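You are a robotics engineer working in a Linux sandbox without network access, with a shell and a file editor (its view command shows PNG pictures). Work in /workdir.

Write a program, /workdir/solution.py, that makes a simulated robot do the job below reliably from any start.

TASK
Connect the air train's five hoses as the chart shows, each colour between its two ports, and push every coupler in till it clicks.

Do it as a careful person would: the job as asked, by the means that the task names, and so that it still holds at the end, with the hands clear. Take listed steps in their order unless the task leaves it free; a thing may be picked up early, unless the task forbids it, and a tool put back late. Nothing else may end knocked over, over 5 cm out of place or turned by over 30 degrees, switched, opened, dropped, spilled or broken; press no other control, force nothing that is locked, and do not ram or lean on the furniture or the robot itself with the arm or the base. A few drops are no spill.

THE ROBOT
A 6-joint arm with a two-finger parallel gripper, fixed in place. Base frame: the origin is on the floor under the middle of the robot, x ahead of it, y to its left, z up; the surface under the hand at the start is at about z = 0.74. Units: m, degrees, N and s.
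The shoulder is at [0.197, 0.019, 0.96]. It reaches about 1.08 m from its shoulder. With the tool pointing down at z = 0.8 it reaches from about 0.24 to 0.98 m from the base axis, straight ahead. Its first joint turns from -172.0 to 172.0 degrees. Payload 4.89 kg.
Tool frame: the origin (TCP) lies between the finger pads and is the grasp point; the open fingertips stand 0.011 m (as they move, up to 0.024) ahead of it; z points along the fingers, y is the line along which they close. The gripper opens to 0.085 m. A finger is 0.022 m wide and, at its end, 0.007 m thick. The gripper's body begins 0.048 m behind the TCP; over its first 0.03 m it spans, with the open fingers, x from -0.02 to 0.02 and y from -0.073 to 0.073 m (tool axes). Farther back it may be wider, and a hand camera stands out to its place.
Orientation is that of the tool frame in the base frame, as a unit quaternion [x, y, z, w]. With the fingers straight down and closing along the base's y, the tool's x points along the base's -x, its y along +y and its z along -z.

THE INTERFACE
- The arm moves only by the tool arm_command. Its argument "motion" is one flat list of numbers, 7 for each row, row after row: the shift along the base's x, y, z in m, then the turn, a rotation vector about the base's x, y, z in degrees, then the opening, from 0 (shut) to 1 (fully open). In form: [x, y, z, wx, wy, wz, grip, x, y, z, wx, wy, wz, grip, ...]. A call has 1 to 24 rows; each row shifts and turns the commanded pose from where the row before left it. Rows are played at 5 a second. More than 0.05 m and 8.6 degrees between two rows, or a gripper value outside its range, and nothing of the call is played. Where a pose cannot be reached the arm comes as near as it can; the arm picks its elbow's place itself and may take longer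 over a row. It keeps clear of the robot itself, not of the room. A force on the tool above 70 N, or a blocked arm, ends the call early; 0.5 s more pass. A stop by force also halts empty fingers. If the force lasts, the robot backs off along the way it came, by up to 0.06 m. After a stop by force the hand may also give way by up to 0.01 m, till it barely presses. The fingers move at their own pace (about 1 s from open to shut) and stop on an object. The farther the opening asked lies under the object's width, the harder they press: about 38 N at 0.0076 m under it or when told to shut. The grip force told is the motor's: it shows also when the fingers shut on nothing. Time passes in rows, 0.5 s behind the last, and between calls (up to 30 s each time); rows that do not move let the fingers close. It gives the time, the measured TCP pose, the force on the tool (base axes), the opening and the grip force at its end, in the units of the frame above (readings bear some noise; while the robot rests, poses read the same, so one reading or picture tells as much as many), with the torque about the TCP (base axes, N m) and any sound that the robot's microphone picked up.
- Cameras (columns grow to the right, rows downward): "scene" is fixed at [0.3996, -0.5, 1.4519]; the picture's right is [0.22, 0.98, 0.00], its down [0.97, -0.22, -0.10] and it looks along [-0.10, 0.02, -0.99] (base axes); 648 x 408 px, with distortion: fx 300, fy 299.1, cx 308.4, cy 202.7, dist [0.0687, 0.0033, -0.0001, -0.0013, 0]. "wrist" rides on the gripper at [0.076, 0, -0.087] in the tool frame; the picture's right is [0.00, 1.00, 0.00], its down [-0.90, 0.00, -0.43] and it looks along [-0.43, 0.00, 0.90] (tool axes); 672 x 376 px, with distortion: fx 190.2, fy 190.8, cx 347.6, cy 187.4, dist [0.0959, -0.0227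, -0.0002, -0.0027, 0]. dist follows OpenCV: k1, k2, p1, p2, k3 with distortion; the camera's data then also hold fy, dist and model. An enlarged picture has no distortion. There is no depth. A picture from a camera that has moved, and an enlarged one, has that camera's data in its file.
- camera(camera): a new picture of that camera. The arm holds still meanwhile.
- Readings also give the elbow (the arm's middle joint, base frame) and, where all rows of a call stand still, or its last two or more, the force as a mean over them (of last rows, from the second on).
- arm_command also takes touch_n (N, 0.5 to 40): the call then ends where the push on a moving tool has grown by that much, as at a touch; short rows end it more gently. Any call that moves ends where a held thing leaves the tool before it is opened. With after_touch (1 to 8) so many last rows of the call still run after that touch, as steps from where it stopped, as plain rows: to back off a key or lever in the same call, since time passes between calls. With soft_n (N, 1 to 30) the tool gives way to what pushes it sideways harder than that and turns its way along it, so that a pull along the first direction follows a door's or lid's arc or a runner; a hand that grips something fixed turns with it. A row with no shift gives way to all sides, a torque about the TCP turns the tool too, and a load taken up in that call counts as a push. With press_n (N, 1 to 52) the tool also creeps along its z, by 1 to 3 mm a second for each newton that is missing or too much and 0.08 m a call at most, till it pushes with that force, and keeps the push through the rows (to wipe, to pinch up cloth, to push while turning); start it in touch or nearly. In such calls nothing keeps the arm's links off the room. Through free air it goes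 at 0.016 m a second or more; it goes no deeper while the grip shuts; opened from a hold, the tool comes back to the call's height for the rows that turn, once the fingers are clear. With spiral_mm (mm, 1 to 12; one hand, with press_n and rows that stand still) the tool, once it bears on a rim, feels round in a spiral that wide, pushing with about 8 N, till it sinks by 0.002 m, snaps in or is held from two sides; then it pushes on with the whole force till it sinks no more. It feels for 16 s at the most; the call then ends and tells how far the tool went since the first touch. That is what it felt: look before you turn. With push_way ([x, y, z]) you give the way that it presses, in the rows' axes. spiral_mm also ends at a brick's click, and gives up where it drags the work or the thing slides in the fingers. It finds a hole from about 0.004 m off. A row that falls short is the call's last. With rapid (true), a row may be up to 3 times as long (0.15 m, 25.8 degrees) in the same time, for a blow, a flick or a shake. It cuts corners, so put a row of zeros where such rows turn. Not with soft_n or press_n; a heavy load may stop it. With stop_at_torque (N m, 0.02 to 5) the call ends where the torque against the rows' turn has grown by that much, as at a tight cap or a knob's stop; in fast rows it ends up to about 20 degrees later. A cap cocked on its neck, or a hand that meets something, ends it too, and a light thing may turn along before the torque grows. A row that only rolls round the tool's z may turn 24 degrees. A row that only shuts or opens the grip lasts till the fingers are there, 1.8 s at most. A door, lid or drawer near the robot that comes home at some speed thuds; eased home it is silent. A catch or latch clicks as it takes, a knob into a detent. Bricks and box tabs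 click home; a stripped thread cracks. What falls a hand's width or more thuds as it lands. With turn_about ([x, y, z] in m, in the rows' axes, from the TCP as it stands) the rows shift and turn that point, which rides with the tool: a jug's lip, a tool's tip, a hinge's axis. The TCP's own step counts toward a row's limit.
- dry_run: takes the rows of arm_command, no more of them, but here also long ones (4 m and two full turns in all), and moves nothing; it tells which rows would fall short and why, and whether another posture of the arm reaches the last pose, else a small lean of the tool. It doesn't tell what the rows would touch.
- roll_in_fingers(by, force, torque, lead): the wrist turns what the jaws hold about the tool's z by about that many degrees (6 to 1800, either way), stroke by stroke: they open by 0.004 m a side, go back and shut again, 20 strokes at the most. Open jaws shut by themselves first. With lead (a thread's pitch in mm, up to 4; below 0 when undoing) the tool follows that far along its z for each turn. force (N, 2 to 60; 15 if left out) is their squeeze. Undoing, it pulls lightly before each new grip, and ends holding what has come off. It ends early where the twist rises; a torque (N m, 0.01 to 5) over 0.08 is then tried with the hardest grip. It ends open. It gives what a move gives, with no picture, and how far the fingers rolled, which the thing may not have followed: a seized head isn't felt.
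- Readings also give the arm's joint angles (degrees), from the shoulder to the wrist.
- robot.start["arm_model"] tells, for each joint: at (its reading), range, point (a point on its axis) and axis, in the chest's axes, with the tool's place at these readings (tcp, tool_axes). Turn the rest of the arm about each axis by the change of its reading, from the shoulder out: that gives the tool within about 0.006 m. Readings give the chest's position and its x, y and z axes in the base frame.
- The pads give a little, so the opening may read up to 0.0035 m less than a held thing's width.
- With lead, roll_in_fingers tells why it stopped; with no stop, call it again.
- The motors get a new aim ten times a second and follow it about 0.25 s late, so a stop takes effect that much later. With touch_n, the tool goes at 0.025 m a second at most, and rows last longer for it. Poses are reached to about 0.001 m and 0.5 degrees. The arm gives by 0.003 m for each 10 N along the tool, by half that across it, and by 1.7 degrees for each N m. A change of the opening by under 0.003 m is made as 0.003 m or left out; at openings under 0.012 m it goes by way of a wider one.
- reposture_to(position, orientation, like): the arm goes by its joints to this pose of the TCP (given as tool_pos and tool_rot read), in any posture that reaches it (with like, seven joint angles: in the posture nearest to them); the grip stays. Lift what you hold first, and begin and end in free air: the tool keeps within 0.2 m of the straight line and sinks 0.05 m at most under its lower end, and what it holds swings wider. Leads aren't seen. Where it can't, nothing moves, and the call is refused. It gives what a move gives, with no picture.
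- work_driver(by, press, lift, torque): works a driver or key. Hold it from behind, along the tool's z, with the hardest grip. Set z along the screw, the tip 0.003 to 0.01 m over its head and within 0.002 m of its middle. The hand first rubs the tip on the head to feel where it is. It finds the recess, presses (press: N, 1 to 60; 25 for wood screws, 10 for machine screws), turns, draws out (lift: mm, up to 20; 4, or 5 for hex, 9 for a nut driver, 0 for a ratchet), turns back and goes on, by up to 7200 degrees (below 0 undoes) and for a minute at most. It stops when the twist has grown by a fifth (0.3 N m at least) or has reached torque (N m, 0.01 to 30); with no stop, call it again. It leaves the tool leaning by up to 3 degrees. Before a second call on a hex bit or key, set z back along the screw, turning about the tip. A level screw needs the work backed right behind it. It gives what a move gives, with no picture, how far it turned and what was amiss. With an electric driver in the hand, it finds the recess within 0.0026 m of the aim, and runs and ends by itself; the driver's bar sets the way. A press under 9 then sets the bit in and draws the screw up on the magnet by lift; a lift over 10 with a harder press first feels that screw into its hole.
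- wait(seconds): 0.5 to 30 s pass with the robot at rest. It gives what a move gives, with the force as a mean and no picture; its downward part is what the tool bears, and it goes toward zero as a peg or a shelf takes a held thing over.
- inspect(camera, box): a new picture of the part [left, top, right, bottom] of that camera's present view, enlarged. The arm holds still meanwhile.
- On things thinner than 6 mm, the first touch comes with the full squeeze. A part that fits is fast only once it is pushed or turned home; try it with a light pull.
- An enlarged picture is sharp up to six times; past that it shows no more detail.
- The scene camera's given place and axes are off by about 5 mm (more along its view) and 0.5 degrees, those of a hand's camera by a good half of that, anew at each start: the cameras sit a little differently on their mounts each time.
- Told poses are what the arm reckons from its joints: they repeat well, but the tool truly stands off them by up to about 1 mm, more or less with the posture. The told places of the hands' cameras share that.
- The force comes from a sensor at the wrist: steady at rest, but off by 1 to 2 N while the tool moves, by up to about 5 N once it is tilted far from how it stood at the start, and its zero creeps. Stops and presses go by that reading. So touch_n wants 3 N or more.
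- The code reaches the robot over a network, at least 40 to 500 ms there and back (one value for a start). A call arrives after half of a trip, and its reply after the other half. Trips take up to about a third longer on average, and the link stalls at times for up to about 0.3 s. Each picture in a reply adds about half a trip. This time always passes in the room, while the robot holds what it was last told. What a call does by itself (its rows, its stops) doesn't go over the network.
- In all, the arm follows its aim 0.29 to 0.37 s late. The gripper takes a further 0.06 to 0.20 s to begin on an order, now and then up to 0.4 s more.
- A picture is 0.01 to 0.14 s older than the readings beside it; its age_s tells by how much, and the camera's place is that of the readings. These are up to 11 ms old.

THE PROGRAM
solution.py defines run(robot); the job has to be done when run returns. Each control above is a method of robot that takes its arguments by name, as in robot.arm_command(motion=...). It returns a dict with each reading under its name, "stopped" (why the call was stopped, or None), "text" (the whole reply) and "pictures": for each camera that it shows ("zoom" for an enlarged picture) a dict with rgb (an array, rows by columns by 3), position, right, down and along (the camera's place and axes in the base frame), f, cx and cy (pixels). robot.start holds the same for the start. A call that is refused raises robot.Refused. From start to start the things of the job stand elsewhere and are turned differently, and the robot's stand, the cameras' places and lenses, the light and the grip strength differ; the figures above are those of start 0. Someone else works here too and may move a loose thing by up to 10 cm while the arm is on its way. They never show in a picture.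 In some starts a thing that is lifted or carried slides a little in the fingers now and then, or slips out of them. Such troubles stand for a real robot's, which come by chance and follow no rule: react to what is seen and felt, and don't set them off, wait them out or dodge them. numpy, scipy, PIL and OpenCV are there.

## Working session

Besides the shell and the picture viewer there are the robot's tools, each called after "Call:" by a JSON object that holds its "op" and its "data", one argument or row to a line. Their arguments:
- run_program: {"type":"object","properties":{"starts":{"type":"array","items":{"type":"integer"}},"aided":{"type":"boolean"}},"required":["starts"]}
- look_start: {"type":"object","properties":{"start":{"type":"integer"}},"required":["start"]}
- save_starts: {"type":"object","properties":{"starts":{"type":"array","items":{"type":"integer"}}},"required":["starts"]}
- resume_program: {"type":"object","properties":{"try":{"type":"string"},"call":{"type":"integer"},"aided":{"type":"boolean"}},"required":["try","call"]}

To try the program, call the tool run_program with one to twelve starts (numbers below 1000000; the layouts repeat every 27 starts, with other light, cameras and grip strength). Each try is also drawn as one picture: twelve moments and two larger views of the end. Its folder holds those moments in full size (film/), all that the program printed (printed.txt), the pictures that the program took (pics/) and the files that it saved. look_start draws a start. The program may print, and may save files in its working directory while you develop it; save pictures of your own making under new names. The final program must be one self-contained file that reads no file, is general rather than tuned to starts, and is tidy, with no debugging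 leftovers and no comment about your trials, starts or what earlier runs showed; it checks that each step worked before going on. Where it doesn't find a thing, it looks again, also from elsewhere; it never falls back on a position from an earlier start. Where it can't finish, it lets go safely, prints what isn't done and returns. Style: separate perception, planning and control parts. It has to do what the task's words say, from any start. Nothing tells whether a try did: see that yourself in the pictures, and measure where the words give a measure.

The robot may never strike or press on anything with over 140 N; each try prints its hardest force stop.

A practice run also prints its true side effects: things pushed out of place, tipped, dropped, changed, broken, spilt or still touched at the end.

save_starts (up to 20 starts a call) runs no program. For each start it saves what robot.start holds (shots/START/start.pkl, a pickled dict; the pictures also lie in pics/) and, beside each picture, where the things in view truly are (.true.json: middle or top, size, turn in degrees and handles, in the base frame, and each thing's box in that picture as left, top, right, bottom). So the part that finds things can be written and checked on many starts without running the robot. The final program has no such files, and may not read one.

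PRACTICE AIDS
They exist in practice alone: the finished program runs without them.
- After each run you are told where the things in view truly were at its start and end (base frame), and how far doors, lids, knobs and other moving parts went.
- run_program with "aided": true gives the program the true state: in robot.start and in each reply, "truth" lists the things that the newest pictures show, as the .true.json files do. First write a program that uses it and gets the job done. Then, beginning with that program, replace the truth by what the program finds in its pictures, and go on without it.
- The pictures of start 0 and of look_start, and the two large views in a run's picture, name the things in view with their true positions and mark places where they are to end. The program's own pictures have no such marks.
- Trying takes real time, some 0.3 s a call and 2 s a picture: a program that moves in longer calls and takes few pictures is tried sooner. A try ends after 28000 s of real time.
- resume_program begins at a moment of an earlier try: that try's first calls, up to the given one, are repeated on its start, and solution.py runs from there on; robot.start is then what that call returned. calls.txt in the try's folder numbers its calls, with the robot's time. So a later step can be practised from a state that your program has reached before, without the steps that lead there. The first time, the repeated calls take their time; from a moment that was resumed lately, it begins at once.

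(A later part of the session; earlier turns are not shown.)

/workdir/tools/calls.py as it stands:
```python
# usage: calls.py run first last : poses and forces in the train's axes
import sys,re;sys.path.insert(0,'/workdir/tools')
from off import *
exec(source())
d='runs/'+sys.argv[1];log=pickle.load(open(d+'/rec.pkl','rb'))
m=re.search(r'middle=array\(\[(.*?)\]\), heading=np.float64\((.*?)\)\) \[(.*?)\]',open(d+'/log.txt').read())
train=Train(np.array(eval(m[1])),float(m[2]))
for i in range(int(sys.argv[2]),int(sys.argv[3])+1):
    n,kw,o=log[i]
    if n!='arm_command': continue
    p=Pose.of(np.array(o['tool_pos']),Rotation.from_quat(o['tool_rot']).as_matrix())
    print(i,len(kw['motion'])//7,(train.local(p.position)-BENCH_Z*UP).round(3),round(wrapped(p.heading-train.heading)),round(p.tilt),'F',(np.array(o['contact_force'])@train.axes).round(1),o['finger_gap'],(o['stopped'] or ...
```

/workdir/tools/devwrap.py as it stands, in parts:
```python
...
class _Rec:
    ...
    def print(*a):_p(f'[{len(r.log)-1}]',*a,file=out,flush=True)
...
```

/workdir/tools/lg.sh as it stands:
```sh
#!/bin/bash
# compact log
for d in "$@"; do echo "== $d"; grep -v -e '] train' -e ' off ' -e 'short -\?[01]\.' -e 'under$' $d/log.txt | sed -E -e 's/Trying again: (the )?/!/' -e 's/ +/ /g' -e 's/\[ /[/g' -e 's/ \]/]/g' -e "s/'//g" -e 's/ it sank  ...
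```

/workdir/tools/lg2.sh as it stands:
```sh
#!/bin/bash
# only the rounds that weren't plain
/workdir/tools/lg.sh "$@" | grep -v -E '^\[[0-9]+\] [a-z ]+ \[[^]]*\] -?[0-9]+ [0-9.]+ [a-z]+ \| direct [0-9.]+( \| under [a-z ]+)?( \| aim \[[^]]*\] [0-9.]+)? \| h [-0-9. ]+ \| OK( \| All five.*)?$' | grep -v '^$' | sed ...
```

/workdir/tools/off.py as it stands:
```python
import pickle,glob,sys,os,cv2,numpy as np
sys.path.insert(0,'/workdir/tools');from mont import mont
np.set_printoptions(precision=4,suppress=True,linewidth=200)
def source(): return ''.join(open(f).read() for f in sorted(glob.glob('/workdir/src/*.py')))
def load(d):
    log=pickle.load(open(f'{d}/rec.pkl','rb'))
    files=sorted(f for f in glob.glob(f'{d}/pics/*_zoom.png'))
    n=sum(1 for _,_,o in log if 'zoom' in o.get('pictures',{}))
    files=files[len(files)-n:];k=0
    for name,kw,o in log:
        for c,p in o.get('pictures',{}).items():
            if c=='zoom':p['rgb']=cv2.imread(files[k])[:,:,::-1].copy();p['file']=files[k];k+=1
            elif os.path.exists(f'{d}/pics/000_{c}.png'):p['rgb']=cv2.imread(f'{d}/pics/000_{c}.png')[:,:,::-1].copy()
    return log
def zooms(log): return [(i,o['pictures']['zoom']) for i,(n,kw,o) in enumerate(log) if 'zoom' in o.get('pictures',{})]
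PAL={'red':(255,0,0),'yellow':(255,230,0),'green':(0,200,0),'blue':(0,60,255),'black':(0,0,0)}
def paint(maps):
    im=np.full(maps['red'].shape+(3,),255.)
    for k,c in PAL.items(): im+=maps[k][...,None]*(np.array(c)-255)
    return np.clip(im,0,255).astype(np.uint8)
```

Call:
{"op": "run_program", "data": {
  "starts": [35,39,44,45,46,48,49,52,53,54]
}}

```text
start 35: the program ran to its end; ended at 755 s after 273 calls; force stops 0; side effects: none; picture: runs/029_start35/film.png
truly, at the start (base frame, m): red hose middle [0.731, -0.402, 0.748]; red coupler middle [0.581, -0.452, 0.747], turned 140.0 degrees; red coupler middle [0.601, -0.488, 0.747], turned -99.0 degrees; blue hose middle [0.337, -0.454, 0.74]; blue coupler middle [0.488, -0.403, 0.747], turned 99.0 degrees; blue coupler middle [0.496, -0.444, 0.747], turned 101.0 degrees; green hose middle [0.775, -0.27, 0.744]; green coupler middle [0.705, -0.414, 0.747], turned 166.0 degrees; green coupler middle [0.745, -0.427, 0.747], turned -3.0 degrees; yellow hose middle [0.492, -0.693, 0.744]; yellow coupler middle [0.551, -0.546, 0.747], turned 168.0 degrees; yellow coupler middle [0.589, -0.565, 0.747], turned 156.0 degrees; black hose middle [0.739, -0.159, 0.744]; black coupler middle [0.607, -0.249, 0.747], turned 132.0 degrees; black coupler middle [0.635, -0.28, 0.747], turned -49.0 degrees
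truly, at the end (base frame, m): red hose middle [0.543, -0.479, 0.76]; red coupler middle [0.571, -0.664, 0.782], turned -9.0 degrees; red coupler middle [0.724, -0.512, 0.782], turned -130.0 degrees; blue hose middle [0.601, -0.472, 0.762]; blue coupler middle [0.825, -0.41, 0.782], turned 39.0 degrees; blue coupler middle [0.537, -0.698, 0.782], turned 45.0 degrees; green hose middle [0.563, -0.52, 0.773]; green coupler middle [0.486, -0.749, 0.782], turned -134.0 degrees; green coupler middle [0.791, -0.444, 0.782], turned -135.0 degrees; yellow hose middle [0.456, -0.581, 0.76]; yellow coupler middle [0.656, -0.58, 0.782], turned 171.0 degrees; yellow coupler middle [0.452, -0.783, 0.782], turned 49.0 degrees; black hose middle [0.672, -0.393, 0.764]; black coupler middle [0.893, -0.342, 0.782], turned -134.0 degrees
[273] All five hoses are connected and clicked home.
[273] cpu 34.4

start 39: the program ran to its end; ended at 996 s after 359 calls; force stops 0; side effects: none; picture: runs/029_start39/film.png
truly, at the start (base frame, m): red hose middle [0.61, -0.237, 0.746]; red coupler middle [0.492, -0.309, 0.747], turned 103.0 degrees; red coupler middle [0.498, -0.351, 0.748], turned 37.0 degrees; blue hose middle [0.232, -0.348, 0.742]; blue coupler middle [0.363, -0.256, 0.747], turned 115.0 degrees; blue coupler middle [0.382, -0.294, 0.747], turned 117.0 degrees; green hose middle [0.603, -0.278, 0.744]; green coupler middle [0.521, -0.415, 0.747], turned 158.0 degrees; green coupler middle [0.56, -0.431, 0.747], turned -24.0 degrees; yellow hose middle [0.323, -0.537, 0.744]; yellow coupler middle [0.468, -0.47, 0.747], turned -75.0 degrees; yellow coupler middle [0.48, -0.511, 0.747], turned 108.0 degrees; black hose middle [0.616,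 -0.002, 0.743]; black coupler middle [0.525, -0.132, 0.747], turned -28.0 degrees; black coupler middle [0.562, -0.152, 0.747], turned -27.0 degrees
truly, at the end (base frame, m): red hose middle [0.435, -0.391, 0.798]; red coupler middle [0.465, -0.558, 0.782], turned -136.0 degrees; red coupler middle [0.617, -0.405, 0.782], turned -137.0 degrees; blue hose middle [0.495, -0.368, 0.759]; blue coupler middle [0.719, -0.304, 0.782], turned 49.0 degrees; blue coupler middle [0.431, -0.592, 0.782], turned 46.0 degrees; green hose middle [0.457, -0.415, 0.769]; green coupler middle [0.38, -0.643, 0.782], turned -133.0 degrees; green coupler middle [0.685, -0.338, 0.782], turned -126.0 degrees; yellow hose middle [0.349, -0.476, 0.76]; yellow coupler middle [0.55, -0.474, 0.782], turned 40.0 degrees; yellow coupler middle [0.346, -0.677, 0.782], turned -151.0 degrees; black hose middle [0.567, -0.286, 0.759]; black coupler middle [0.516, -0.507, 0.782], turned -16.0 degrees; black coupler middle [0.787, -0.236, 0.782], turned -120.0 degrees
[359] All five hoses are connected and clicked home.
[359] cpu 41.1

start 44: the program ran to its end; ended at 939 s after 336 calls; force stops 0; side effects: none; picture: runs/029_start44/film.png
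truly, at the start (base frame, m): red hose middle [0.717, -0.37, 0.744]; red coupler middle [0.572, -0.435, 0.747], turned -63.0 degrees; red coupler middle [0.594, -0.471, 0.747], turned -56.0 degrees; blue hose middle [0.348, -0.469, 0.743]; blue coupler middle [0.471, -0.368, 0.747], turned 122.0 degrees; blue coupler middle [0.493, -0.404, 0.747], turned 122.0 degrees; green hose middle [0.865, -0.345, 0.762]; green coupler middle [0.733, -0.411, 0.747], turned 113.0 degrees; green coupler middle [0.743, -0.443, 0.747], turned -73.0 degrees; yellow hose middle [0.408, -0.636, 0.744]; yellow coupler middle [0.559, -0.586, 0.747], turned -82.0 degrees; yellow coupler middle [0.567, -0.628, 0.747], turned 102.0 degrees; black hose middle [0.616, -0.159, 0.738]; black coupler middle [0.556, -0.306, 0.748], turned -8.0 degrees; black coupler middle [0.596, -0.316, 0.747], turned -14.0 degrees
truly, at the end (base frame, m): red hose middle [0.543, -0.481, 0.761]; red coupler middle [0.571, -0.664, 0.782], turned 44.0 degrees; red coupler middle [0.724, -0.512, 0.782], turned 45.0 degrees; blue hose middle [0.6, -0.473, 0.761]; blue coupler middle [0.825, -0.41, 0.782], turned 45.0 degrees; blue coupler middle [0.537, -0.698, 0.782], turned 54.0 degrees; green hose middle [0.558, -0.518, 0.774]; green coupler middle [0.486, -0.749, 0.782], turned -134.0 degrees; green coupler middle [0.791, -0.444, 0.782], turned -134.0 degrees; yellow hose middle [0.456, -0.582, 0.76]; yellow coupler middle [0.656, -0.58, 0.782], turned 27.0 degrees; yellow coupler middle [0.452, -0.783, 0.782], turned -140.0 degrees; black hose middle [0.676, -0.392, 0.76]; black coupler middle [0.622, -0.613, 0.782], turned 42.0 degrees; black coupler middle [0.892, -0.342, 0.782], turned 29.0 degrees
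[336] All five hoses are connected and clicked home.
[336] cpu 42.9

start 45: the program ran to its end; ended at 660 s after 220 calls; force stops 0; side effects: none; picture: runs/029_start45/film.png
truly, at the start (base frame, m): red hose middle [0.673, -0.302, 0.744]; red coupler middle [0.534, -0.381, 0.747], turned -89.0 degrees; red coupler middle [0.56, -0.414, 0.747], turned 130.0 degrees; blue hose middle [0.325, -0.432, 0.744]; blue coupler middle [0.399, -0.291, 0.747], turned -36.0 degrees; blue coupler middle [0.433, -0.315, 0.747], turned 145.0 degrees; green hose middle [0.843, -0.205, 0.745]; green coupler middle [0.699, -0.272, 0.748], turned 15.0 degrees; green coupler middle [0.722, -0.309, 0.747], turned 124.0 degrees; yellow hose middle [0.371, -0.664, 0.744]; yellow coupler middle [0.406, -0.51, 0.747], turned 177.0 degrees; yellow coupler middle [0.446, -0.523, 0.747], turned 165.0 degrees; black hose middle [0.587, -0.093, 0.743]; black coupler middle [0.484, -0.215, 0.747], turned -33.0 degrees; black coupler middle [0.52, -0.238, 0.747], turned -33.0 degrees
truly, at the end (base frame, m): red hose middle [0.471, -0.412, 0.759]; red coupler middle [0.5, -0.594, 0.782], turned 41.0 degrees; red coupler middle [0.653, -0.441, 0.782], turned -129.0 degrees; blue hose middle [0.531, -0.403, 0.763]; blue coupler middle [0.754, -0.339, 0.782], turned 37.0 degrees; blue coupler middle [0.467, -0.627, 0.782], turned 51.0 degrees; green hose middle [0.492, -0.451, 0.769]; green coupler middle [0.416, -0.678, 0.782], turned -135.0 degrees; green coupler middle [0.721, -0.373, 0.782], turned -132.0 degrees; yellow hose middle [0.386, -0.51, 0.759]; yellow coupler middle [0.585, -0.509, 0.782], turned -136.0 degrees; yellow coupler middle [0.382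, -0.712, 0.782], turned 56.0 degrees; black hose middle [0.601, -0.323, 0.759]; black coupler middle [0.551, -0.543, 0.782], turned 37.0 degrees; black coupler middle [0.822, -0.271, 0.782], turned -131.0 degrees
[220] All five hoses are connected and clicked home.
[220] cpu 30.6

start 46: the program ran to its end; ended at 740 s after 268 calls; force stops 1, the hardest at 74 N; side effects: none; picture: runs/029_start46/film.png
truly, at the start (base frame, m): red hose middle [0.543, -0.193, 0.744]; red coupler middle [0.41, -0.279, 0.747], turned -51.0 degrees; red coupler middle [0.437, -0.311, 0.747], turned 132.0 degrees; blue hose middle [0.139, -0.579, 0.744]; blue coupler middle [0.156, -0.421, 0.747], turned -14.0 degrees; blue coupler middle [0.197, -0.431, 0.747], turned 167.0 degrees; green hose middle [0.634, -0.263, 0.744]; green coupler middle [0.496, -0.344, 0.747], turned 128.0 degrees; green coupler middle [0.522, -0.377, 0.747], turned -52.0 degrees; yellow hose middle [0.235, -0.697, 0.765]; yellow coupler middle [0.285, -0.563, 0.747], turned 174.0 degrees; yellow coupler middle [0.326, -0.569, 0.747], turned 173.0 degrees; black hose middle [0.399, -0.231, 0.744]; black coupler middle [0.259, -0.295, 0.747], turned 113.0 degrees; black coupler middle [0.275, -0.334, 0.747], turned -69.0 degrees
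truly, at the end (base frame, m): red hose middle [0.294, -0.448, 0.761]; red coupler middle [0.324, -0.629, 0.782], turned 44.0 degrees; red coupler middle [0.476, -0.476, 0.782], turned -129.0 degrees; blue hose middle [0.354, -0.438, 0.763]; blue coupler middle [0.578, -0.375, 0.782], turned 47.0 degrees; blue coupler middle [0.29, -0.663, 0.782], turned -137.0 degrees; green hose middle [0.317, -0.487, 0.764]; green coupler middle [0.239, -0.714, 0.782], turned -130.0 degrees; green coupler middle [0.544, -0.408, 0.782], turned -133.0 degrees; yellow hose middle [0.216, -0.537, 0.767]; yellow coupler middle [0.408, -0.544, 0.782], turned -147.0 degrees; yellow coupler middle [0.205, -0.748, 0.782], turned -139.0 degrees; black hose middle [0.422, -0.36, 0.764]; black coupler middle [0.374, -0.578, 0.782], turned 43.0 degrees; black coupler middle [0.646, -0.307, 0.782], turned -134.0 degrees
[268] All five hoses are connected and clicked home.
[268] cpu 35.0

start 48: the program ran to its end; ended at 737 s after 232 calls; force stops 0; side effects: none; picture: runs/029_start48/film.png
truly, at the start (base frame, m): red hose middle [0.619, -0.301, 0.744]; red coupler middle [0.51, -0.414, 0.747], turned -34.0 degrees; red coupler middle [0.541, -0.442, 0.747], turned 151.0 degrees; blue hose middle [0.173, -0.555, 0.744]; blue coupler middle [0.239, -0.408, 0.747], turned -32.0 degrees; blue coupler middle [0.285, -0.442, 0.747], turned 147.0 degrees; green hose middle [0.695, -0.227, 0.745]; green coupler middle [0.584, -0.341, 0.747], turned 142.0 degrees; green coupler middle [0.614, -0.365, 0.747], turned 143.0 degrees; yellow hose middle [0.292, -0.452, 0.745]; yellow coupler middle [0.393, -0.328, 0.747], turned 132.0 degrees; yellow coupler middle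 [0.421, -0.36, 0.747], turned 135.0 degrees; black hose middle [0.554, -0.021, 0.74]; black coupler middle [0.482, -0.163, 0.747], turned -16.0 degrees; black coupler middle [0.522, -0.177, 0.747], turned -19.0 degrees
truly, at the end (base frame, m): red hose middle [0.434, -0.378, 0.762]; red coupler middle [0.465, -0.558, 0.782], turned -134.0 degrees; blue hose middle [0.495, -0.367, 0.763]; blue coupler middle [0.719, -0.304, 0.782], turned 43.0 degrees; blue coupler middle [0.431, -0.592, 0.782], turned 48.0 degrees; green hose middle [0.458, -0.416, 0.765]; green coupler middle [0.38, -0.643, 0.782], turned -135.0 degrees; green coupler middle [0.685, -0.338, 0.782], turned -129.0 degrees; yellow hose middle [0.348, -0.478, 0.759]; yellow coupler middle [0.55, -0.474, 0.782], turned 45.0 degrees; yellow coupler middle [0.346, -0.677, 0.782], turned 46.0 degrees; black hose middle [0.567, -0.287, 0.758]; black coupler middle [0.787, -0.236, 0.782], turned 43.0 degrees
[232] All five hoses are connected and clicked home.
[232] cpu 30.3

start 49: the program ran to its end; ended at 655 s after 233 calls; force stops 0; side effects: none; picture: runs/029_start49/film.png
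truly, at the start (base frame, m): red hose middle [0.583, -0.291, 0.744]; red coupler middle [0.479, -0.412, 0.747], turned -34.0 degrees; red coupler middle [0.515, -0.435, 0.747], turned 148.0 degrees; blue hose middle [0.274, -0.568, 0.744]; blue coupler middle [0.33, -0.419, 0.747], turned -29.0 degrees; blue coupler middle [0.367, -0.439, 0.747], turned 152.0 degrees; green hose middle [0.651, -0.342, 0.744]; green coupler middle [0.552, -0.467, 0.747], turned 149.0 degrees; green coupler middle [0.588, -0.488, 0.747], turned -31.0 degrees; yellow hose middle [0.348, -0.709, 0.744]; yellow coupler middle [0.432, -0.577, 0.747], turned -55.0 degrees; yellow coupler middle [0.467, -0.6, 0.747], turned 150.0 degrees; black hose middle [0.558, -0.08, 0.738]; black coupler middle [0.483, -0.22, 0.748], turned -15.0 degrees; black coupler middle [0.522, -0.234, 0.747], turned -19.0 degrees
truly, at the end (base frame, m): red hose middle [0.433, -0.449, 0.762]; red coupler middle [0.465, -0.629, 0.782], turned -143.0 degrees; red coupler middle [0.618, -0.476, 0.782], turned -135.0 degrees; blue hose middle [0.495, -0.438, 0.763]; blue coupler middle [0.719, -0.375, 0.782], turned 96.0 degrees; blue coupler middle [0.431, -0.663, 0.782], turned -145.0 degrees; green hose middle [0.458, -0.487, 0.764]; green coupler middle [0.38, -0.714, 0.782], turned -135.0 degrees; green coupler middle [0.685, -0.408, 0.782], turned -133.0 degrees; yellow hose middle [0.353, -0.544, 0.758]; yellow coupler middle [0.55, -0.544, 0.782], turned -136.0 degrees; yellow coupler middle [0.346, -0.748, 0.782], turned -137.0 degrees; black hose middle [0.568, -0.357, 0.759]; black coupler middle [0.516, -0.578, 0.782], turned 42.0 degrees; black coupler middle [0.787, -0.307, 0.782], turned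 45.0 degrees
[233] All five hoses are connected and clicked home.
[233] cpu 29.2

start 52: the program ran to its end; ended at 919 s after 304 calls; force stops 0; side effects: none; picture: runs/029_start52/film.png
truly, at the start (base frame, m): red hose middle [0.609, -0.395, 0.744]; red coupler middle [0.48, -0.488, 0.747], turned -48.0 degrees; red coupler middle [0.509, -0.519, 0.747], turned 135.0 degrees; blue hose middle [0.273, -0.655, 0.744]; blue coupler middle [0.372, -0.53, 0.747], turned -46.0 degrees; blue coupler middle [0.401, -0.56, 0.747], turned 135.0 degrees; green hose middle [0.642, -0.571, 0.744]; green coupler middle [0.507, -0.634, 0.747], turned 106.0 degrees; green coupler middle [0.518, -0.675, 0.747], turned -76.0 degrees; yellow hose middle [0.296, -0.803, 0.744]; yellow coupler middle [0.428, -0.713, 0.747], turned -65.0 degrees; yellow coupler middle [0.446, -0.751, 0.747], turned 118.0 degrees; black hose middle [0.581, -0.198, 0.739]; black coupler middle [0.513, -0.343, 0.748], turned -12.0 degrees; black coupler middle [0.553, -0.355, 0.747], turned -17.0 degrees
truly, at the end (base frame, m): red hose middle [0.434, -0.59, 0.762]; red coupler middle [0.465, -0.77, 0.782], turned -135.0 degrees; blue hose middle [0.495, -0.58, 0.763]; blue coupler middle [0.719, -0.516, 0.782], turned 47.0 degrees; blue coupler middle [0.431, -0.804, 0.782], turned 51.0 degrees; green hose middle [0.457, -0.629, 0.764]; green coupler middle [0.38, -0.855, 0.782], turned -133.0 degrees; green coupler middle [0.685, -0.55, 0.782], turned -124.0 degrees; yellow hose middle [0.35, -0.688, 0.758]; yellow coupler middle [0.55, -0.686, 0.782], turned 64.0 degrees; yellow coupler middle [0.346, -0.889, 0.782], turned -138.0 degrees; black hose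 middle [0.569, -0.496, 0.758]; black coupler middle [0.516, -0.719, 0.782], turned 25.0 degrees; black coupler middle [0.787, -0.448, 0.782], turned 43.0 degrees
[304] All five hoses are connected and clicked home.
[304] cpu 42.7

start 53: the program ran to its end; ended at 730 s after 256 calls; force stops 0; side effects: none; picture: runs/029_start53/film.png
truly, at the start (base frame, m): red hose middle [0.569, -0.419, 0.744]; red coupler middle [0.449, -0.524, 0.747], turned -42.0 degrees; red coupler middle [0.481, -0.552, 0.747], turned 140.0 degrees; blue hose middle [0.203, -0.701, 0.745]; blue coupler middle [0.23, -0.544, 0.747], turned 165.0 degrees; blue coupler middle [0.267, -0.556, 0.747], turned 161.0 degrees; green hose middle [0.678, -0.401, 0.744]; green coupler middle [0.563, -0.512, 0.747], turned 142.0 degrees; green coupler middle [0.595, -0.538, 0.747], turned -39.0 degrees; yellow hose middle [0.274, -0.733, 0.745]; yellow coupler middle [0.404, -0.639, 0.747], turned 120.0 degrees; yellow coupler middle [0.419, -0.671, 0.747], turned 118.0 degrees; black hose middle [0.609, -0.213, 0.744]; black coupler middle [0.476, -0.3, 0.747], turned 131.0 degrees; black coupler middle [0.503, -0.332, 0.747], turned -50.0 degrees
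truly, at the end (base frame, m): red hose middle [0.402, -0.553, 0.757]; red coupler middle [0.43, -0.735, 0.782], turned -133.0 degrees; red coupler middle [0.582, -0.582, 0.782], turned -131.0 degrees; blue hose middle [0.458, -0.544, 0.767]; blue coupler middle [0.684, -0.481, 0.782], turned 46.0 degrees; blue coupler middle [0.396, -0.769, 0.782], turned -136.0 degrees; green hose middle [0.423, -0.592, 0.766]; green coupler middle [0.345, -0.82, 0.782], turned -134.0 degrees; green coupler middle [0.65, -0.515, 0.782], turned -129.0 degrees; yellow hose middle [0.313, -0.655, 0.759]; yellow coupler middle [0.514, -0.65, 0.782], turned 48.0 degrees; yellow coupler middle [0.311, -0.854, 0.782], turned 46.0 degrees; black hose middle [0.53, -0.463, 0.763]; black coupler middle [0.481, -0.684, 0.782], turned -130.0 degrees; black coupler middle [0.752, -0.413, 0.782], turned -132.0 degrees
[256] All five hoses are connected and clicked home.
[256] cpu 31.4

start 54: the program ran to its end; ended at 734 s after 273 calls; force stops 0; side effects: none; picture: runs/029_start54/film.png
truly, at the start (base frame, m): red hose middle [0.571, -0.2, 0.745]; red coupler middle [0.456, -0.31, 0.747], turned -43.0 degrees; red coupler middle [0.47, -0.318, 0.747], turned -44.0 degrees; blue hose middle [0.256, -0.474, 0.744]; blue coupler middle [0.301, -0.321, 0.747], turned -24.0 degrees; blue coupler middle [0.339, -0.338, 0.747], turned 156.0 degrees; green hose middle [0.613, -0.241, 0.745]; green coupler middle [0.519, -0.371, 0.747], turned -29.0 degrees; green coupler middle [0.552, -0.386, 0.747], turned -31.0 degrees; yellow hose middle [0.283, -0.606, 0.744]; yellow coupler middle [0.412, -0.512, 0.747], turned -63.0 degrees; yellow coupler middle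 [0.432, -0.549, 0.747], turned 120.0 degrees; black hose middle [0.591, -0.044, 0.744]; black coupler middle [0.484, -0.163, 0.747], turned 146.0 degrees; black coupler middle [0.519, -0.187, 0.747], turned -35.0 degrees
truly, at the end (base frame, m): red hose middle [0.436, -0.377, 0.761]; red coupler middle [0.465, -0.558, 0.782], turned -133.0 degrees; red coupler middle [0.618, -0.406, 0.782], turned -133.0 degrees; blue hose middle [0.494, -0.367, 0.769]; blue coupler middle [0.719, -0.304, 0.782], turned 51.0 degrees; blue coupler middle [0.431, -0.592, 0.782], turned -133.0 degrees; green hose middle [0.458, -0.415, 0.765]; green coupler middle [0.38, -0.643, 0.782], turned 40.0 degrees; green coupler middle [0.685, -0.338, 0.782], turned 19.0 degrees; yellow hose middle [0.348, -0.478, 0.758]; yellow coupler middle [0.549, -0.474, 0.782], turned 169.0 degrees; yellow coupler middle [0.346, -0.677, 0.782], turned -138.0 degrees; black hose middle [0.567, -0.287, 0.759]; black coupler middle [0.516, -0.507, 0.782], turned -66.0 degrees; black coupler middle [0.787, -0.236, 0.782], turned -96.0 degrees
[273] All five hoses are connected and clicked home.
[273] cpu 32.6
```

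```bash
cd /workdir && tools/lg2.sh runs/029_* 2>&1 | cut -c1-200; python3 - <<'E'
import sys;sys.path.insert(0,'tools')
from off import *
log=pickle.load(open('runs/029_start46/rec.pkl','rb'))
for i,(n,kw,o) in enumerate(log):
    s=o.get('stopped')
    if s and ('70' in s or 'block' in s or 'above' in s): print(i,s[:300])
E
```

```text
== runs/029_start35
[161] green cylinder in [-0.09 0.12] -60 0.92 gg | direct 0.82 | under black blue | aim [-0.21 -0.03] 0.33 | hoist stopped [-0.09 0.12 0.88] [3.1 -0.2 -5.5] stopped in row 14: the force on the tool ch
[174] green cylinder in [-0.09 0.12] -60 0.96 gg | hose 61 [-0.14 0.36] | tow [-0.15 0.5 0.77]
[190] green flowmeter out [-0.08 0.25] -75 0.89 gg | draw to [-0.13 0.30] -84 | hose 5 [-0.09 0.29]
[225] green flowmeter out [-0.23 -0.02] 75 0.98 g | draw to [-0.27 0.00] 84 | hose 12 [-0.25 -0.10]
== runs/029_start39
[124] red drier in [-0.15 0.04] -120 0.92 rrgg | hose 59 [-0.11 0.28] | tow [-0.15 0.46 0.77]
[177] green cylinder in [-0.07 -0.00] -75 0.95 gg | direct 0.84 | under red black blue | aim [-0.26 -0.01] 0.26 | hoist stopped [-0.07 0.00 1.02] [1.4 -1.8 -7.2] stopped in row 4: the force on the too
[191] green flowmeter out [-0.06 -0.01] -67 0.89 gg | hose 61 [-0.20 0.22] | tow [-0.20 0.40 0.77]
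[207] green cylinder in [-0.21 0.14] -97 0.98 gg | draw to [-0.26 0.14] -109 | hose 3 [-0.21 0.17]
[240] green flowmeter out [-0.23 -0.04] 75 0.85 g | draw to [-0.28 -0.03] 87 | hose 3 [-0.23 -0.07]+++++ | !fingers came down on something.
[272] green flowmeter out [-0.23 -0.03] 83 0.89 g | draw to [-0.27 -0.00] 92 | hose 7 [-0.24 -0.09]++
[295] green flowmeter out [-0.23 -0.03] 83 0.88 g
[297] anew green cylinder in | aim [-0.16 -0.06] 0.65 | h -7.3 13.0 0.61 | OK
[316] green flowmeter out [-0.22 -0.09] 60 0.85 g | tight 0.54 | rise stopped 0.17 stopped in row 16: the force on the tool changed by as much as was asked; the commanded pose now lies on the rows lin
== runs/029_start44
[50] blue drier out [-0.25 -0.03] 75 0.96 rrbbggyy | tight 0.78+ | aim [-0.23 0.04] 0.15 | h 0.2 13.7 0.69 | OK
[127] red drier in [-0.17 0.01] -105 0.95 rrgg | hose 50 [-0.10 0.27]+ | tow [-0.15 0.45 0.77]
[147] red drier in [-0.16 0.03] -98 0.9 rrgg | hose 55 [-0.08 0.31]+++++ | !fingers came down on something.
[181] red pump out [-0.11 0.03] -105 0.92 rrgg | draw to [-0.24 0.02] -129 | hose 3 [-0.10 0.06]
[214] red drier in [-0.19 -0.14] -53 0.95 rgg | tight 0.87 | h -6. 14.0 0.67 | OK
[230] green cylinder in [-0.07 0.14] -113 0.92 gg | rake [-0.04 0.17]
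[239] green cylinder in [-0.13 0.15] -135 0.94 gg | hose 42 [-0.06 0.36] | tow [-0.15 0.5 0.77]
[254] green flowmeter out [-0.05 0.24] -113 0.89 gg | rake [-0.04 0.26] | short 6.3
[286] green flowmeter out [-0.24 -0.06] 82 0.9 g | draw to [-0.28 -0.09] 91 | hose 3 [-0.24 -0.09]
== runs/029_start45
[146] red drier in [-0.22 -0.18] -75 0.96 rgg | tight 0.84 | h -2.8 16.6 0.62 | OK
== runs/029_start46
[15] yellow oil trap in [-0.07 -0.14] 128 0.98 rrbbggyykk | rake [-0.04 -0.16] | short 3.6
[100] blue flowmeter in [-0.27 -0.13] 120 0.82 rrbbkk | direct 0.77 | under yellow | aim [-0.23 -0.04] 0.14 | !blue coupler didnt get where it should.
[180] red drier in [-0.21 -0.18] -67 0.91 rkk | draw to [-0.27 -0.19] -82 | hose 14 [-0.24 -0.10]
== runs/029_start48
[128] green cylinder in [-0.07 0.08] -82 0.97 rrgg | tight 0.83 | under blue black | aim [-0.24 -0.02] 0.07 | h -2.2 10.5 0.71 | OK
[183] red pump out [-0.21 0.07] 60 0.97 r | draw to [-0.26 0.09] 72 | hose 3 [-0.23 0.04]
== runs/029_start49
[124] red drier in [-0.15 0.01] -75 0.82 rrbb | hose 61 [-0.15 0.27] | tow [-0.15 0.45 0.77]
== runs/029_start52
[35] black oil trap out [-0.25 0.05] -90 0.95 rrbbggyyk | direct 0.86 | rise stopped 0.06 stopped in row 4: the held thing left the tool | !black coupler slipped out.
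[62] green cylinder in [-0.07 -0.02] -120 0.95 rrbbggyy | rake [-0.04 0.00]
[71] green cylinder in [-0.13 -0.01] -135 0.9 rrbbggyy | hose 39 [-0.06 0.18] | tow [-0.15 0.36 0.77]
[123] green flowmeter out [-0.03 0.06] -105 0.95 rrbbgg | rake [-0.02 0.09]
[132] green cylinder in [-0.13 0.08] -112 0.92 rrbbgg | tight 0.85+++ | under black | aim [-0.10 -0.12] 0.21 | h -0.7 11.9 0.73 | OK
[184] blue drier out [-0.20 -0.05] 90 0.97 rrbb | direct 0.78 | under yellow | aim [-0.24 0.04] 0.06 | hoist stopped [-0.20 -0.06 0.81] [-0.8 0. -0.2] stopped in row 6: the held thing left the tool; t
[231] red drier in [-0.18 0.06] -82 0.77 rr | hose 61 [-0.14 0.31] | tow [-0.15 0.49 0.77]
== runs/029_start53
[35] yellow oil trap in [-0.22 -0.10] 75 0.99 rrbbggykk | tight 0.85+ | h -4.4 18.3 0.93 | OK
[113] green flowmeter out [-0.22 -0.03] 67 0.94 bbgkk | draw to [-0.08 -0.21] 13 | hose 31 [-0.27 -0.20]
[132] green flowmeter out [-0.10 -0.15] 37 0.85 bbgkk | draw to [-0.08 -0.23] 19 | hose 3 [-0.13 -0.17]
== runs/029_start54
[124] red drier in [-0.20 -0.00] -127 0.92 rrbb | tight 0.84++ | under green black | aim [-0.26 0.10] 0.19 | h -0.2 12.7 0.71 | OK
[170] blue drier out [-0.23 -0.08] 105 0.89 bb | hose 61 [-0.20 -0.34] | tow [-0.20 -0.5 0.77]
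[186] blue drier out [-0.19 -0.23] 90 0.8 bb | draw to [-0.21 -0.30] 99 | hose 5 [-0.19 -0.27]
[225] blue drier out [-0.26 -0.20] -82 0.82 b | draw to [-0.16 -0.18] -61 | hose 6 [-0.26 -0.15]
```

View /workdir/runs/029_start39/film.png

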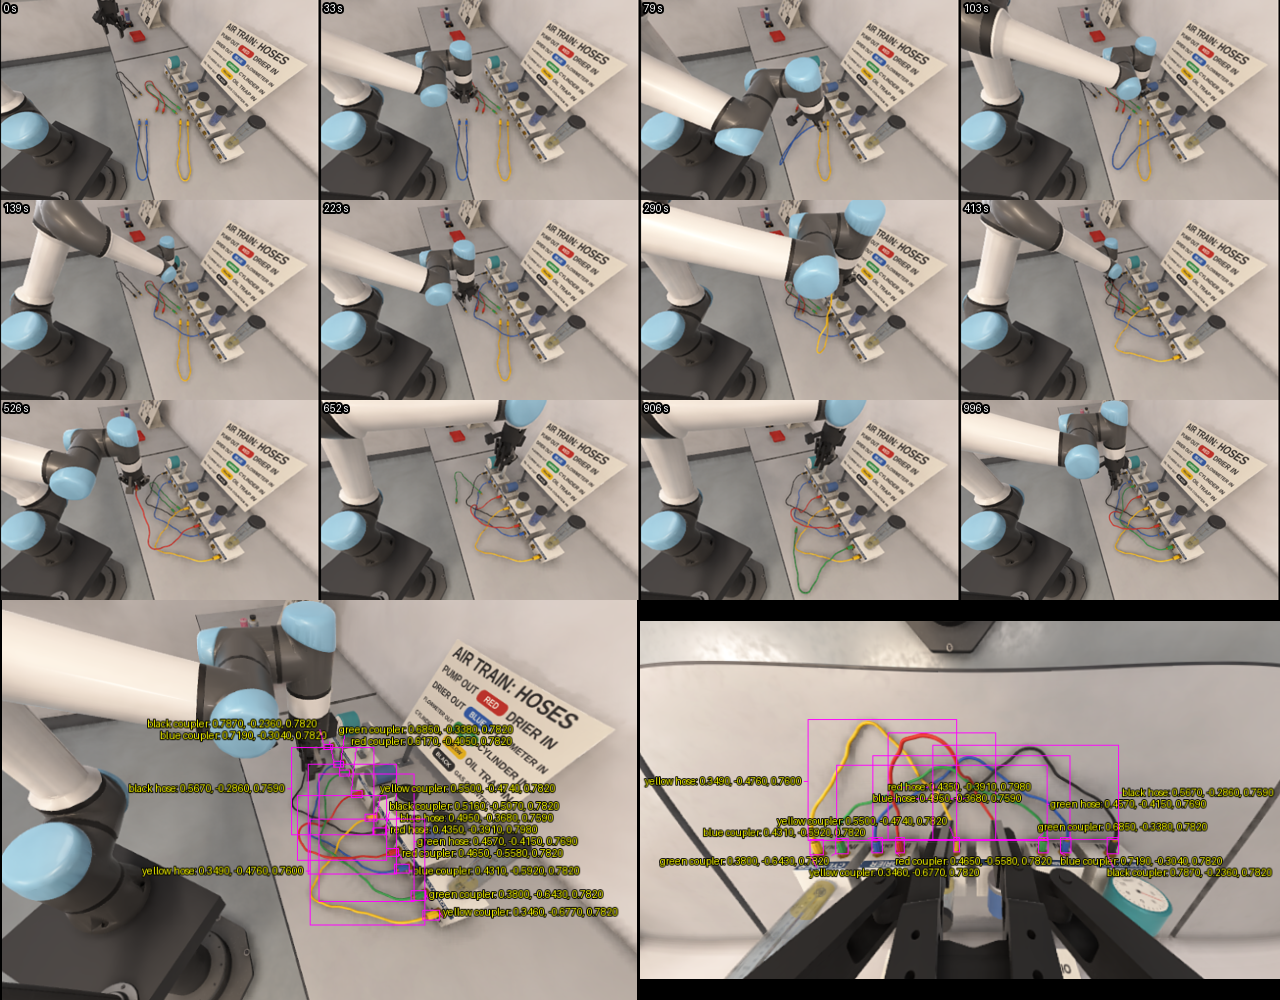

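```bash
cd /workdir && sed -n '/^\[100\]/,/^\[125\]/p' runs/029_start46/log.txt | cut -c1-220; python3 tools/calls.py 029_start46 98 122; python3 - <<'E'
import pickle
log=pickle.load(open('runs/029_start46/rec.pkl','rb'))
for i in range(105,118):
    o=log[i][2]
    if o.get('stopped'): print(i,o['text'][:900])
E
```

```text
[100] end blue flowmeter in [-0.274 -0.13 ] 120 0.82 rrbbkk
[102]    direct 0.77
[104]    short 0.3
[105]    under yellow
[105]    aim [-0.2301 -0.0414] 0.14
[108]    off 1.0 53.7 [-1.  -0.7  0. ] [-111.2, -7.3, 0.0, 110.1, 87.1, 63.0, -122.0]
[109]    off 1.1 53.9 [-1.2 -1.   0.3] [-111.2, -7.3, 0.0, 110.1, 87.1, 63.0, -122.0]
[111]    off 326.4 53.9 [-1.2 -0.7  0.2] [-111.2, -7.3, 0.0, 110.1, 87.1, 63.0, -122.0]
[113]    off 326.3 53.9 [-1.2 -0.8  0.1] [-111.2, -7.3, 0.0, 110.1, 87.1, 63.0, -122.0]
[115] Trying again: the blue coupler didn't get where it should.
[122] end blue flowmeter in [-0.194 -0.012] 45 0.91 rrbbkk
[124]    direct 0.76
[126]    short -0.2
[127]    under
[127]    aim [-0.2648 -0.0524] 0.25
[132]    off 50.8 0.1 [-0.1 -0.8 -0.7] [-101.7, -28.4, 0.0, 103.8, 104.1, 53.9, -47.1]
[133]    off 50.0 0.1 [ 0.  -0.5 -0.5] [-101.7, -28.4, 0.0, 103.6, 104.0, 53.9, -47.1]
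[136]    held [-1.4  0.2 19.4] 12.9 was [-1.7  0.  19.5] 13.0 0.69
[138]    push ['snap'] [12.4 -0.1  2.7] it sank and 
[143] end blue drier out [-0.268 -0.048] -75 0.91 rrbkk
[145]    direct 0.73
[147]    short -0.1
[148]    under
[151]    held [-1.5  0.5 17.8] 22.2 was [-1.3  0.  19.6] 13.2 0.53
[153]    push ['snap'] [11.2 -0.3  2.5] it sank and 
[158] end red pump out [-0.152  0.154] -90 0.91 rrkk
[160]    direct 0.81
[162]    short -0.4
[163]    under
[163]    aim [-0.1813 -0.1609] 0.06
[169]    off 5.3 0.1 [ 0.02 -0.34 -0.27] [-100.8, -8.3, 0.0, 84.0, 105.2, 54.4, -46.0]
[170]    off 5.3 0.1 [ 0.  -0.3 -0.2] [-100.8, -8.3, 0.0, 84.0, 105.2, 54.4, -46.0]
[173]    held [-1.5 -0.1 19.2] 13.0 was [-1.5  0.  19.2] 13.1 0.67
[175]    push ['snap'] [12.6  0.   2.8] it sank and 
[180] end red drier in [-0.214 -0.184] -67 0.91 rkk
[182]    draw to [-0.2799 -0.1992] -82
[184]    hose 14 [-0.2494 -0.1016  0.7641]
[186]    short 0.0
[195] end red drier in [-0.278 -0.198] -90 0.93 rkk
[197]    direct 0.82
[199]    short 0.0
[200]    under
[204]    held [-3.2  0.2 20.1] 12.6 was [-2.2  0.  19.8] 13.1 0.67
[206]    push ['snap'] [14.2  0.1  2.8] it sank and 
[211] end black oil trap out [-0.274  0.036] -105 0.94 kk
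[213]    direct 0.82
[215]    short -0.1
[216]    under
[216]    aim [-0.1813  0.1369] 0.0
[224]    held [-3.5  0.3 20.1] 12.5 was [-2.3  0.  19.9] 13.3 0.79
[226]    push ['snap'] [14.1  0.2  2.9] it sank and 
[231] end black gas counter in [-0.202  0.122] 53 0.94 k
[233]    direct 0.84
[235]    short -0.3
[236]    under
[241]    held [-1.6  0.1 19.6] 12.9 was [-1.6  0.  19.5] 13.0 0.77
[243]    push ['snap'] [12.5 -0.1  2.9] it sank and 
[247]    port cylinder out -1.1 0.92
[249]    port cylinder in -1.0 0.74
[251]    port drier out -0.7 0.7
[253]    port drier in -1.2 0.74
[255]    port oil trap out -1.2 0.79
[257]    port oil trap in -1.0 0.92
[259]    port pump out -1.1 0.73
[261]    port flowmeter out -0.8 0.74
[263]    port flowmeter in -0.5 0.71
[265]    port gas counter in -1.0 0.79
[268] All five hoses are connected and clicked home.
[268] cpu 35.0
98 12 [-0.09  0.    0.36] 0 -13 F [-0.3  0.3 -0.8] 0.0255  
101 22 [-0.296 -0.089  0.165] 119 0 F [-0.1 -0.1  0.2] 0.0218  
103 7 [-0.269 -0.135  0.042] 120 13 F [-0.3 -0.7  0. ] 0.0218  
104 6 [-0.269 -0.135  0.026] 120 13 F [-0.3 -0.4  0.2] 0.0218  
105 1 [-0.269 -0.135  0.026] 120 13 F [-0.4 -0.5  0.3] 0.015  
106 24 [-0.269 -0.135  0.262] 120 13 F [-0.5 -0.6 -0.8] 0.015  
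107 6 [-0.269 -0.135  0.32 ] 120 13 F [-0.4 -0.7 -0.5] 0.015  
108 20 [-0.269 -0.135  0.32 ] 52 31 F [-0.2 -1.2  0. ] 0.0153  
109 7 [-0.269 -0.135  0.32 ] 52 31 F [-0.1 -1.6  0.3] 0.0153  
110 24 [-0.269 -0.135  0.32 ] 52 31 F [-0.2 -1.5  0. ] 0.0153  
111 14 [-0.269 -0.135  0.32 ] 52 31 F [-0.4 -1.3  0.2] 0.0153  
112 24 [-0.269 -0.135  0.32 ] 52 31 F [-0.2 -1.3  0. ] 0.0153  
113 14 [-0.269 -0.135  0.32 ] 52 31 F [-0.3 -1.4  0.1] 0.0153  
114 24 [-0.269 -0.135  0.32 ] 52 31 F [-0.2 -1.3  0. ] 0.015  
115 24 [-0.193 -0.023  0.028] 49 16 F [-2.7  0.6  8.2] 0.0153 stopped in row 22: the force on the tool passed it 
116 2 [-0.193 -0.023  0.029] 49 16 F [ 0.  -0.6  1.1] 0.0153  
117 1 [-0.193 -0.023  0.029] 49 16 F [ 1.1 -0.3  3. ] 0.015  
118 1 [-0.194 -0.022  0.028] 49 16 F [-1.2 -0.8  3.5] 0.0258  
119 3 [-0.194 -0.022  0.109] 49 16 F [-0.8 -0.8  0.4] 0.0258  
120 12 [-0.09   0.001  0.359] 0 -13 F [-0.6  0.4 -0.8] 0.0258  
115 time: 341.2
tool_pos: [0.2878, -0.4047, 0.7685]
tool_rot: [-0.013, 0.978, 0.161, 0.128]
contact_force: [-1.5, 2.3, 8.2]
moment: [0.09, -0.02, -0.01]
finger_gap: 0.0153
finger_force: 22.6
joint angles: [-86.0, 24.8, 0.0, 121.2, 127.7, 74.4, -90.1]
elbow: [0.0791, -0.1772, 1.346]
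joints allow a turn about the tool's z of: [260.0, -80.0]
chest position: [-0.0001, -0.0001, 0.9601]
chest axes: [[1.0, 0.0, 0.0001], [0.0, 1.0, -0.0001], [-0.0001, 0.0001, 1.0]]
stops so far: 1, the hardest at 74 N
stopped in row 22: the force on the tool passed its limit at 74 N (the readings are from after the stop); the commanded pose is now the measured one
```

```bash
cd /workdir && python3 - <<'E'
import pickle,numpy as np
np.set_printoptions(precision=3,suppress=True,linewidth=200)
log=pickle.load(open('runs/029_start46/rec.pkl','rb'))
for i in (107,108,109,110,111,112,113,114,132,133):
    n,kw,o=log[i]
    m=np.array(kw['motion']).reshape(-1,7)
    print(i,len(m),m[:,:6].sum(0),{k:v for k,v in kw.items() if k!='motion'})
    print('   ',' | '.join(l for l in o['text'].splitlines() if not l.startswith(('chest','moment','finger','contact','elbow')))[:900])
print(log[0][2]['arm_model'])
E
```

```text
107 6 [0.    0.    0.059 0.    0.    0.   ] {'touch_n': 6.0}
    time: 326.6 | tool_pos: [0.1544, -0.4293, 1.0605] | tool_rot: [-0.603, 0.79, 0.069, 0.091] | joint angles: [-96.5, -1.9, 0.0, 101.6, 86.8, 87.9, -171.4] | joints allow a turn about the tool's z of: [340.0, 0.0]
108 20 [   0.       0.       0.       6.8    -25.626 -119.774] {}
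    time: 329.7 | tool_pos: [0.1549, -0.4295, 1.0602] | tool_rot: [-0.059, 0.962, 0.015, 0.266] | joint angles: [-111.2, -7.3, 0.0, 110.1, 87.1, 63.0, -122.0] | out of reach, approached as far as the arm can: row 12 (row 12: the arm would meet the robot's body; short by 0.0 m and 6.0 degrees) | joints allow a turn about the tool's z of: [290.0, -50.0]
109 7 [ -0.001  -0.001  -0.     -4.313 -12.937 -51.986] {}
    time: 330.7 | tool_pos: [0.1549, -0.4294, 1.0601] | tool_rot: [-0.06, 0.962, 0.016, 0.266] | joint angles: [-111.2, -7.3, 0.0, 110.1, 87.1, 63.0, -122.0] | out of reach, approached as far as the arm can: row 1 (row 1: the arm would meet the robot's body; short by 0.0 m and 8.0 degrees) | joints allow a turn about the tool's z of: [290.0, -50.0]
110 24 [  0.094   0.002   0.218  -2.02   -9.858 -37.92 ] {'touch_n': 6.0}
    time: 331.6 | tool_pos: [0.1549, -0.4294, 1.0602] | tool_rot: [-0.06, 0.962, 0.016, 0.266] | joint angles: [-111.2, -7.3, 0.0, 110.1, 87.1, 63.0, -122.0] | out of reach, approached as far as the arm can: row 1 (row 1: the arm would meet the robot's body; short by 0.01 m and 2.0 degrees) | joints allow a turn about the tool's z of: [290.0, -50.0]
111 14 [  0.035   0.001   0.082  -2.342  -3.035 -14.222] {'touch_n': 6.0}
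    time: 332.5 | tool_pos: [0.1549, -0.4294, 1.0601] | tool_rot: [-0.06, 0.962, 0.016, 0.266] | joint angles: [-111.2, -7.3, 0.0, 110.1, 87.1, 63.0, -122.0] | out of reach, approached as far as the arm can: row 1 (row 1: the arm would meet the robot's body; short by 0.01 m and 2.0 degrees) | joints allow a turn about the tool's z of: [290.0, -50.0]
112 24 [  0.094   0.002   0.218  -2.02   -9.858 -37.92 ] {'touch_n': 6.0}
    time: 333.5 | tool_pos: [0.1549, -0.4294, 1.0602] | tool_rot: [-0.06, 0.962, 0.016, 0.266] | joint angles: [-111.2, -7.3, 0.0, 110.1, 87.1, 63.0, -122.0] | out of reach, approached as far as the arm can: row 1 (row 1: the arm would meet the robot's body; short by 0.01 m and 2.0 degrees) | joints allow a turn about the tool's z of: [290.0, -50.0]
113 14 [  0.035   0.001   0.082  -2.342  -3.035 -14.222] {'touch_n': 6.0}
    time: 334.4 | tool_pos: [0.1549, -0.4294, 1.0602] | tool_rot: [-0.06, 0.962, 0.016, 0.266] | joint angles: [-111.2, -7.3, 0.0, 110.1, 87.1, 63.0, -122.0] | out of reach, approached as far as the arm can: row 1 (row 1: the arm would meet the robot's body; short by 0.01 m and 2.0 degrees) | joints allow a turn about the tool's z of: [290.0, -50.0]
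114 24 [  0.214   0.103   0.12    2.712  -5.829 -52.141] {}
    time: 335.3 | tool_pos: [0.1549, -0.4294, 1.0601] | tool_rot: [-0.06, 0.962, 0.016, 0.266] | joint angles: [-111.2, -7.3, 0.0, 110.1, 87.1, 63.0, -122.0] | out of reach, approached as far as the arm can: row 1 (row 1: the arm would meet the robot's body; short by 0.019 m and 4.0 degrees) | joints allow a turn about the tool's z of: [290.0, -50.0]
132 12 [-0.008 -0.003  0.068 -0.    -0.    -0.   ] {'touch_n': 6.0}
    time: 387.8 | tool_pos: [0.2579, -0.4074, 1.3097] | tool_rot: [0.354, 0.854, -0.146, 0.353] | joint angles: [-101.7, -28.4, 0.0, 103.8, 104.1, 53.9, -47.1] | out of reach, approached as far as the arm can: row 3 (row 3: the arm would meet the robot's body; short by 0.01 m and 0.0 degrees) | joints allow a turn about the tool's z of: [220.0, -120.0] | stops so far: 1, the hardest at 74 N
133 11 [-0.007 -0.002  0.05  -0.092 -0.047 -0.013] {'touch_n': 6.0}
    time: 388.7 | tool_pos: [0.2578, -0.4071, 1.3105] | tool_rot: [0.354, 0.854, -0.146, 0.353] | joint angles: [-101.7, -28.4, 0.0, 103.6, 104.0, 53.9, -47.1] | out of reach, approached as far as the arm can: row 1 (row 1: the arm would meet the robot's body; short by 0.007 m and 0.0 degrees) | joints allow a turn about the tool's z of: [0.0, -120.0] | stops so far: 1, the hardest at 74 N
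{'at': [-106.9, 10.38, 0.0, 90.97, 101.31, 89.99, -106.86], 'range': [[-170.0, 170.0], [-95.0, 112.0], [0.0, 0.0], [2.0, 164.0], [-66.0, 273.0], [-170.0, 170.0], [-175.0, 175.0]], 'point': [[0.06, 0.0, 0.0], [0.192, -0.0401, 0.0], [0.192, -0.0401, 0.0], [0.0444, -0.0753, 0.418], [-0.0673, -0.443, 0.3409], [0.0542, -0.48, 0.3409], [0.0252, -0.5756, 0.2409]], 'axis': [[0.0, 0.0, 1.0], [0.9568, -0.2907, 0.0], [0.0, 0.0, 0.0], [0.9568, -0.2907, 0.0], [-0.9568, 0.2907, 0.0], [0.2907, 0.9568, 0.0007], [0.0004, 0.0006, -1.0]], 'slides': [False, False, False, False, False, False, False], 'tcp': [0.0252, -0.5755, 0.0988], 'tool_axes': [[-1.0, 0.0007, -0.0004], [0.0007, 1.0, 0.0006], [0.0004, 0.0006, -1.0]]}
```

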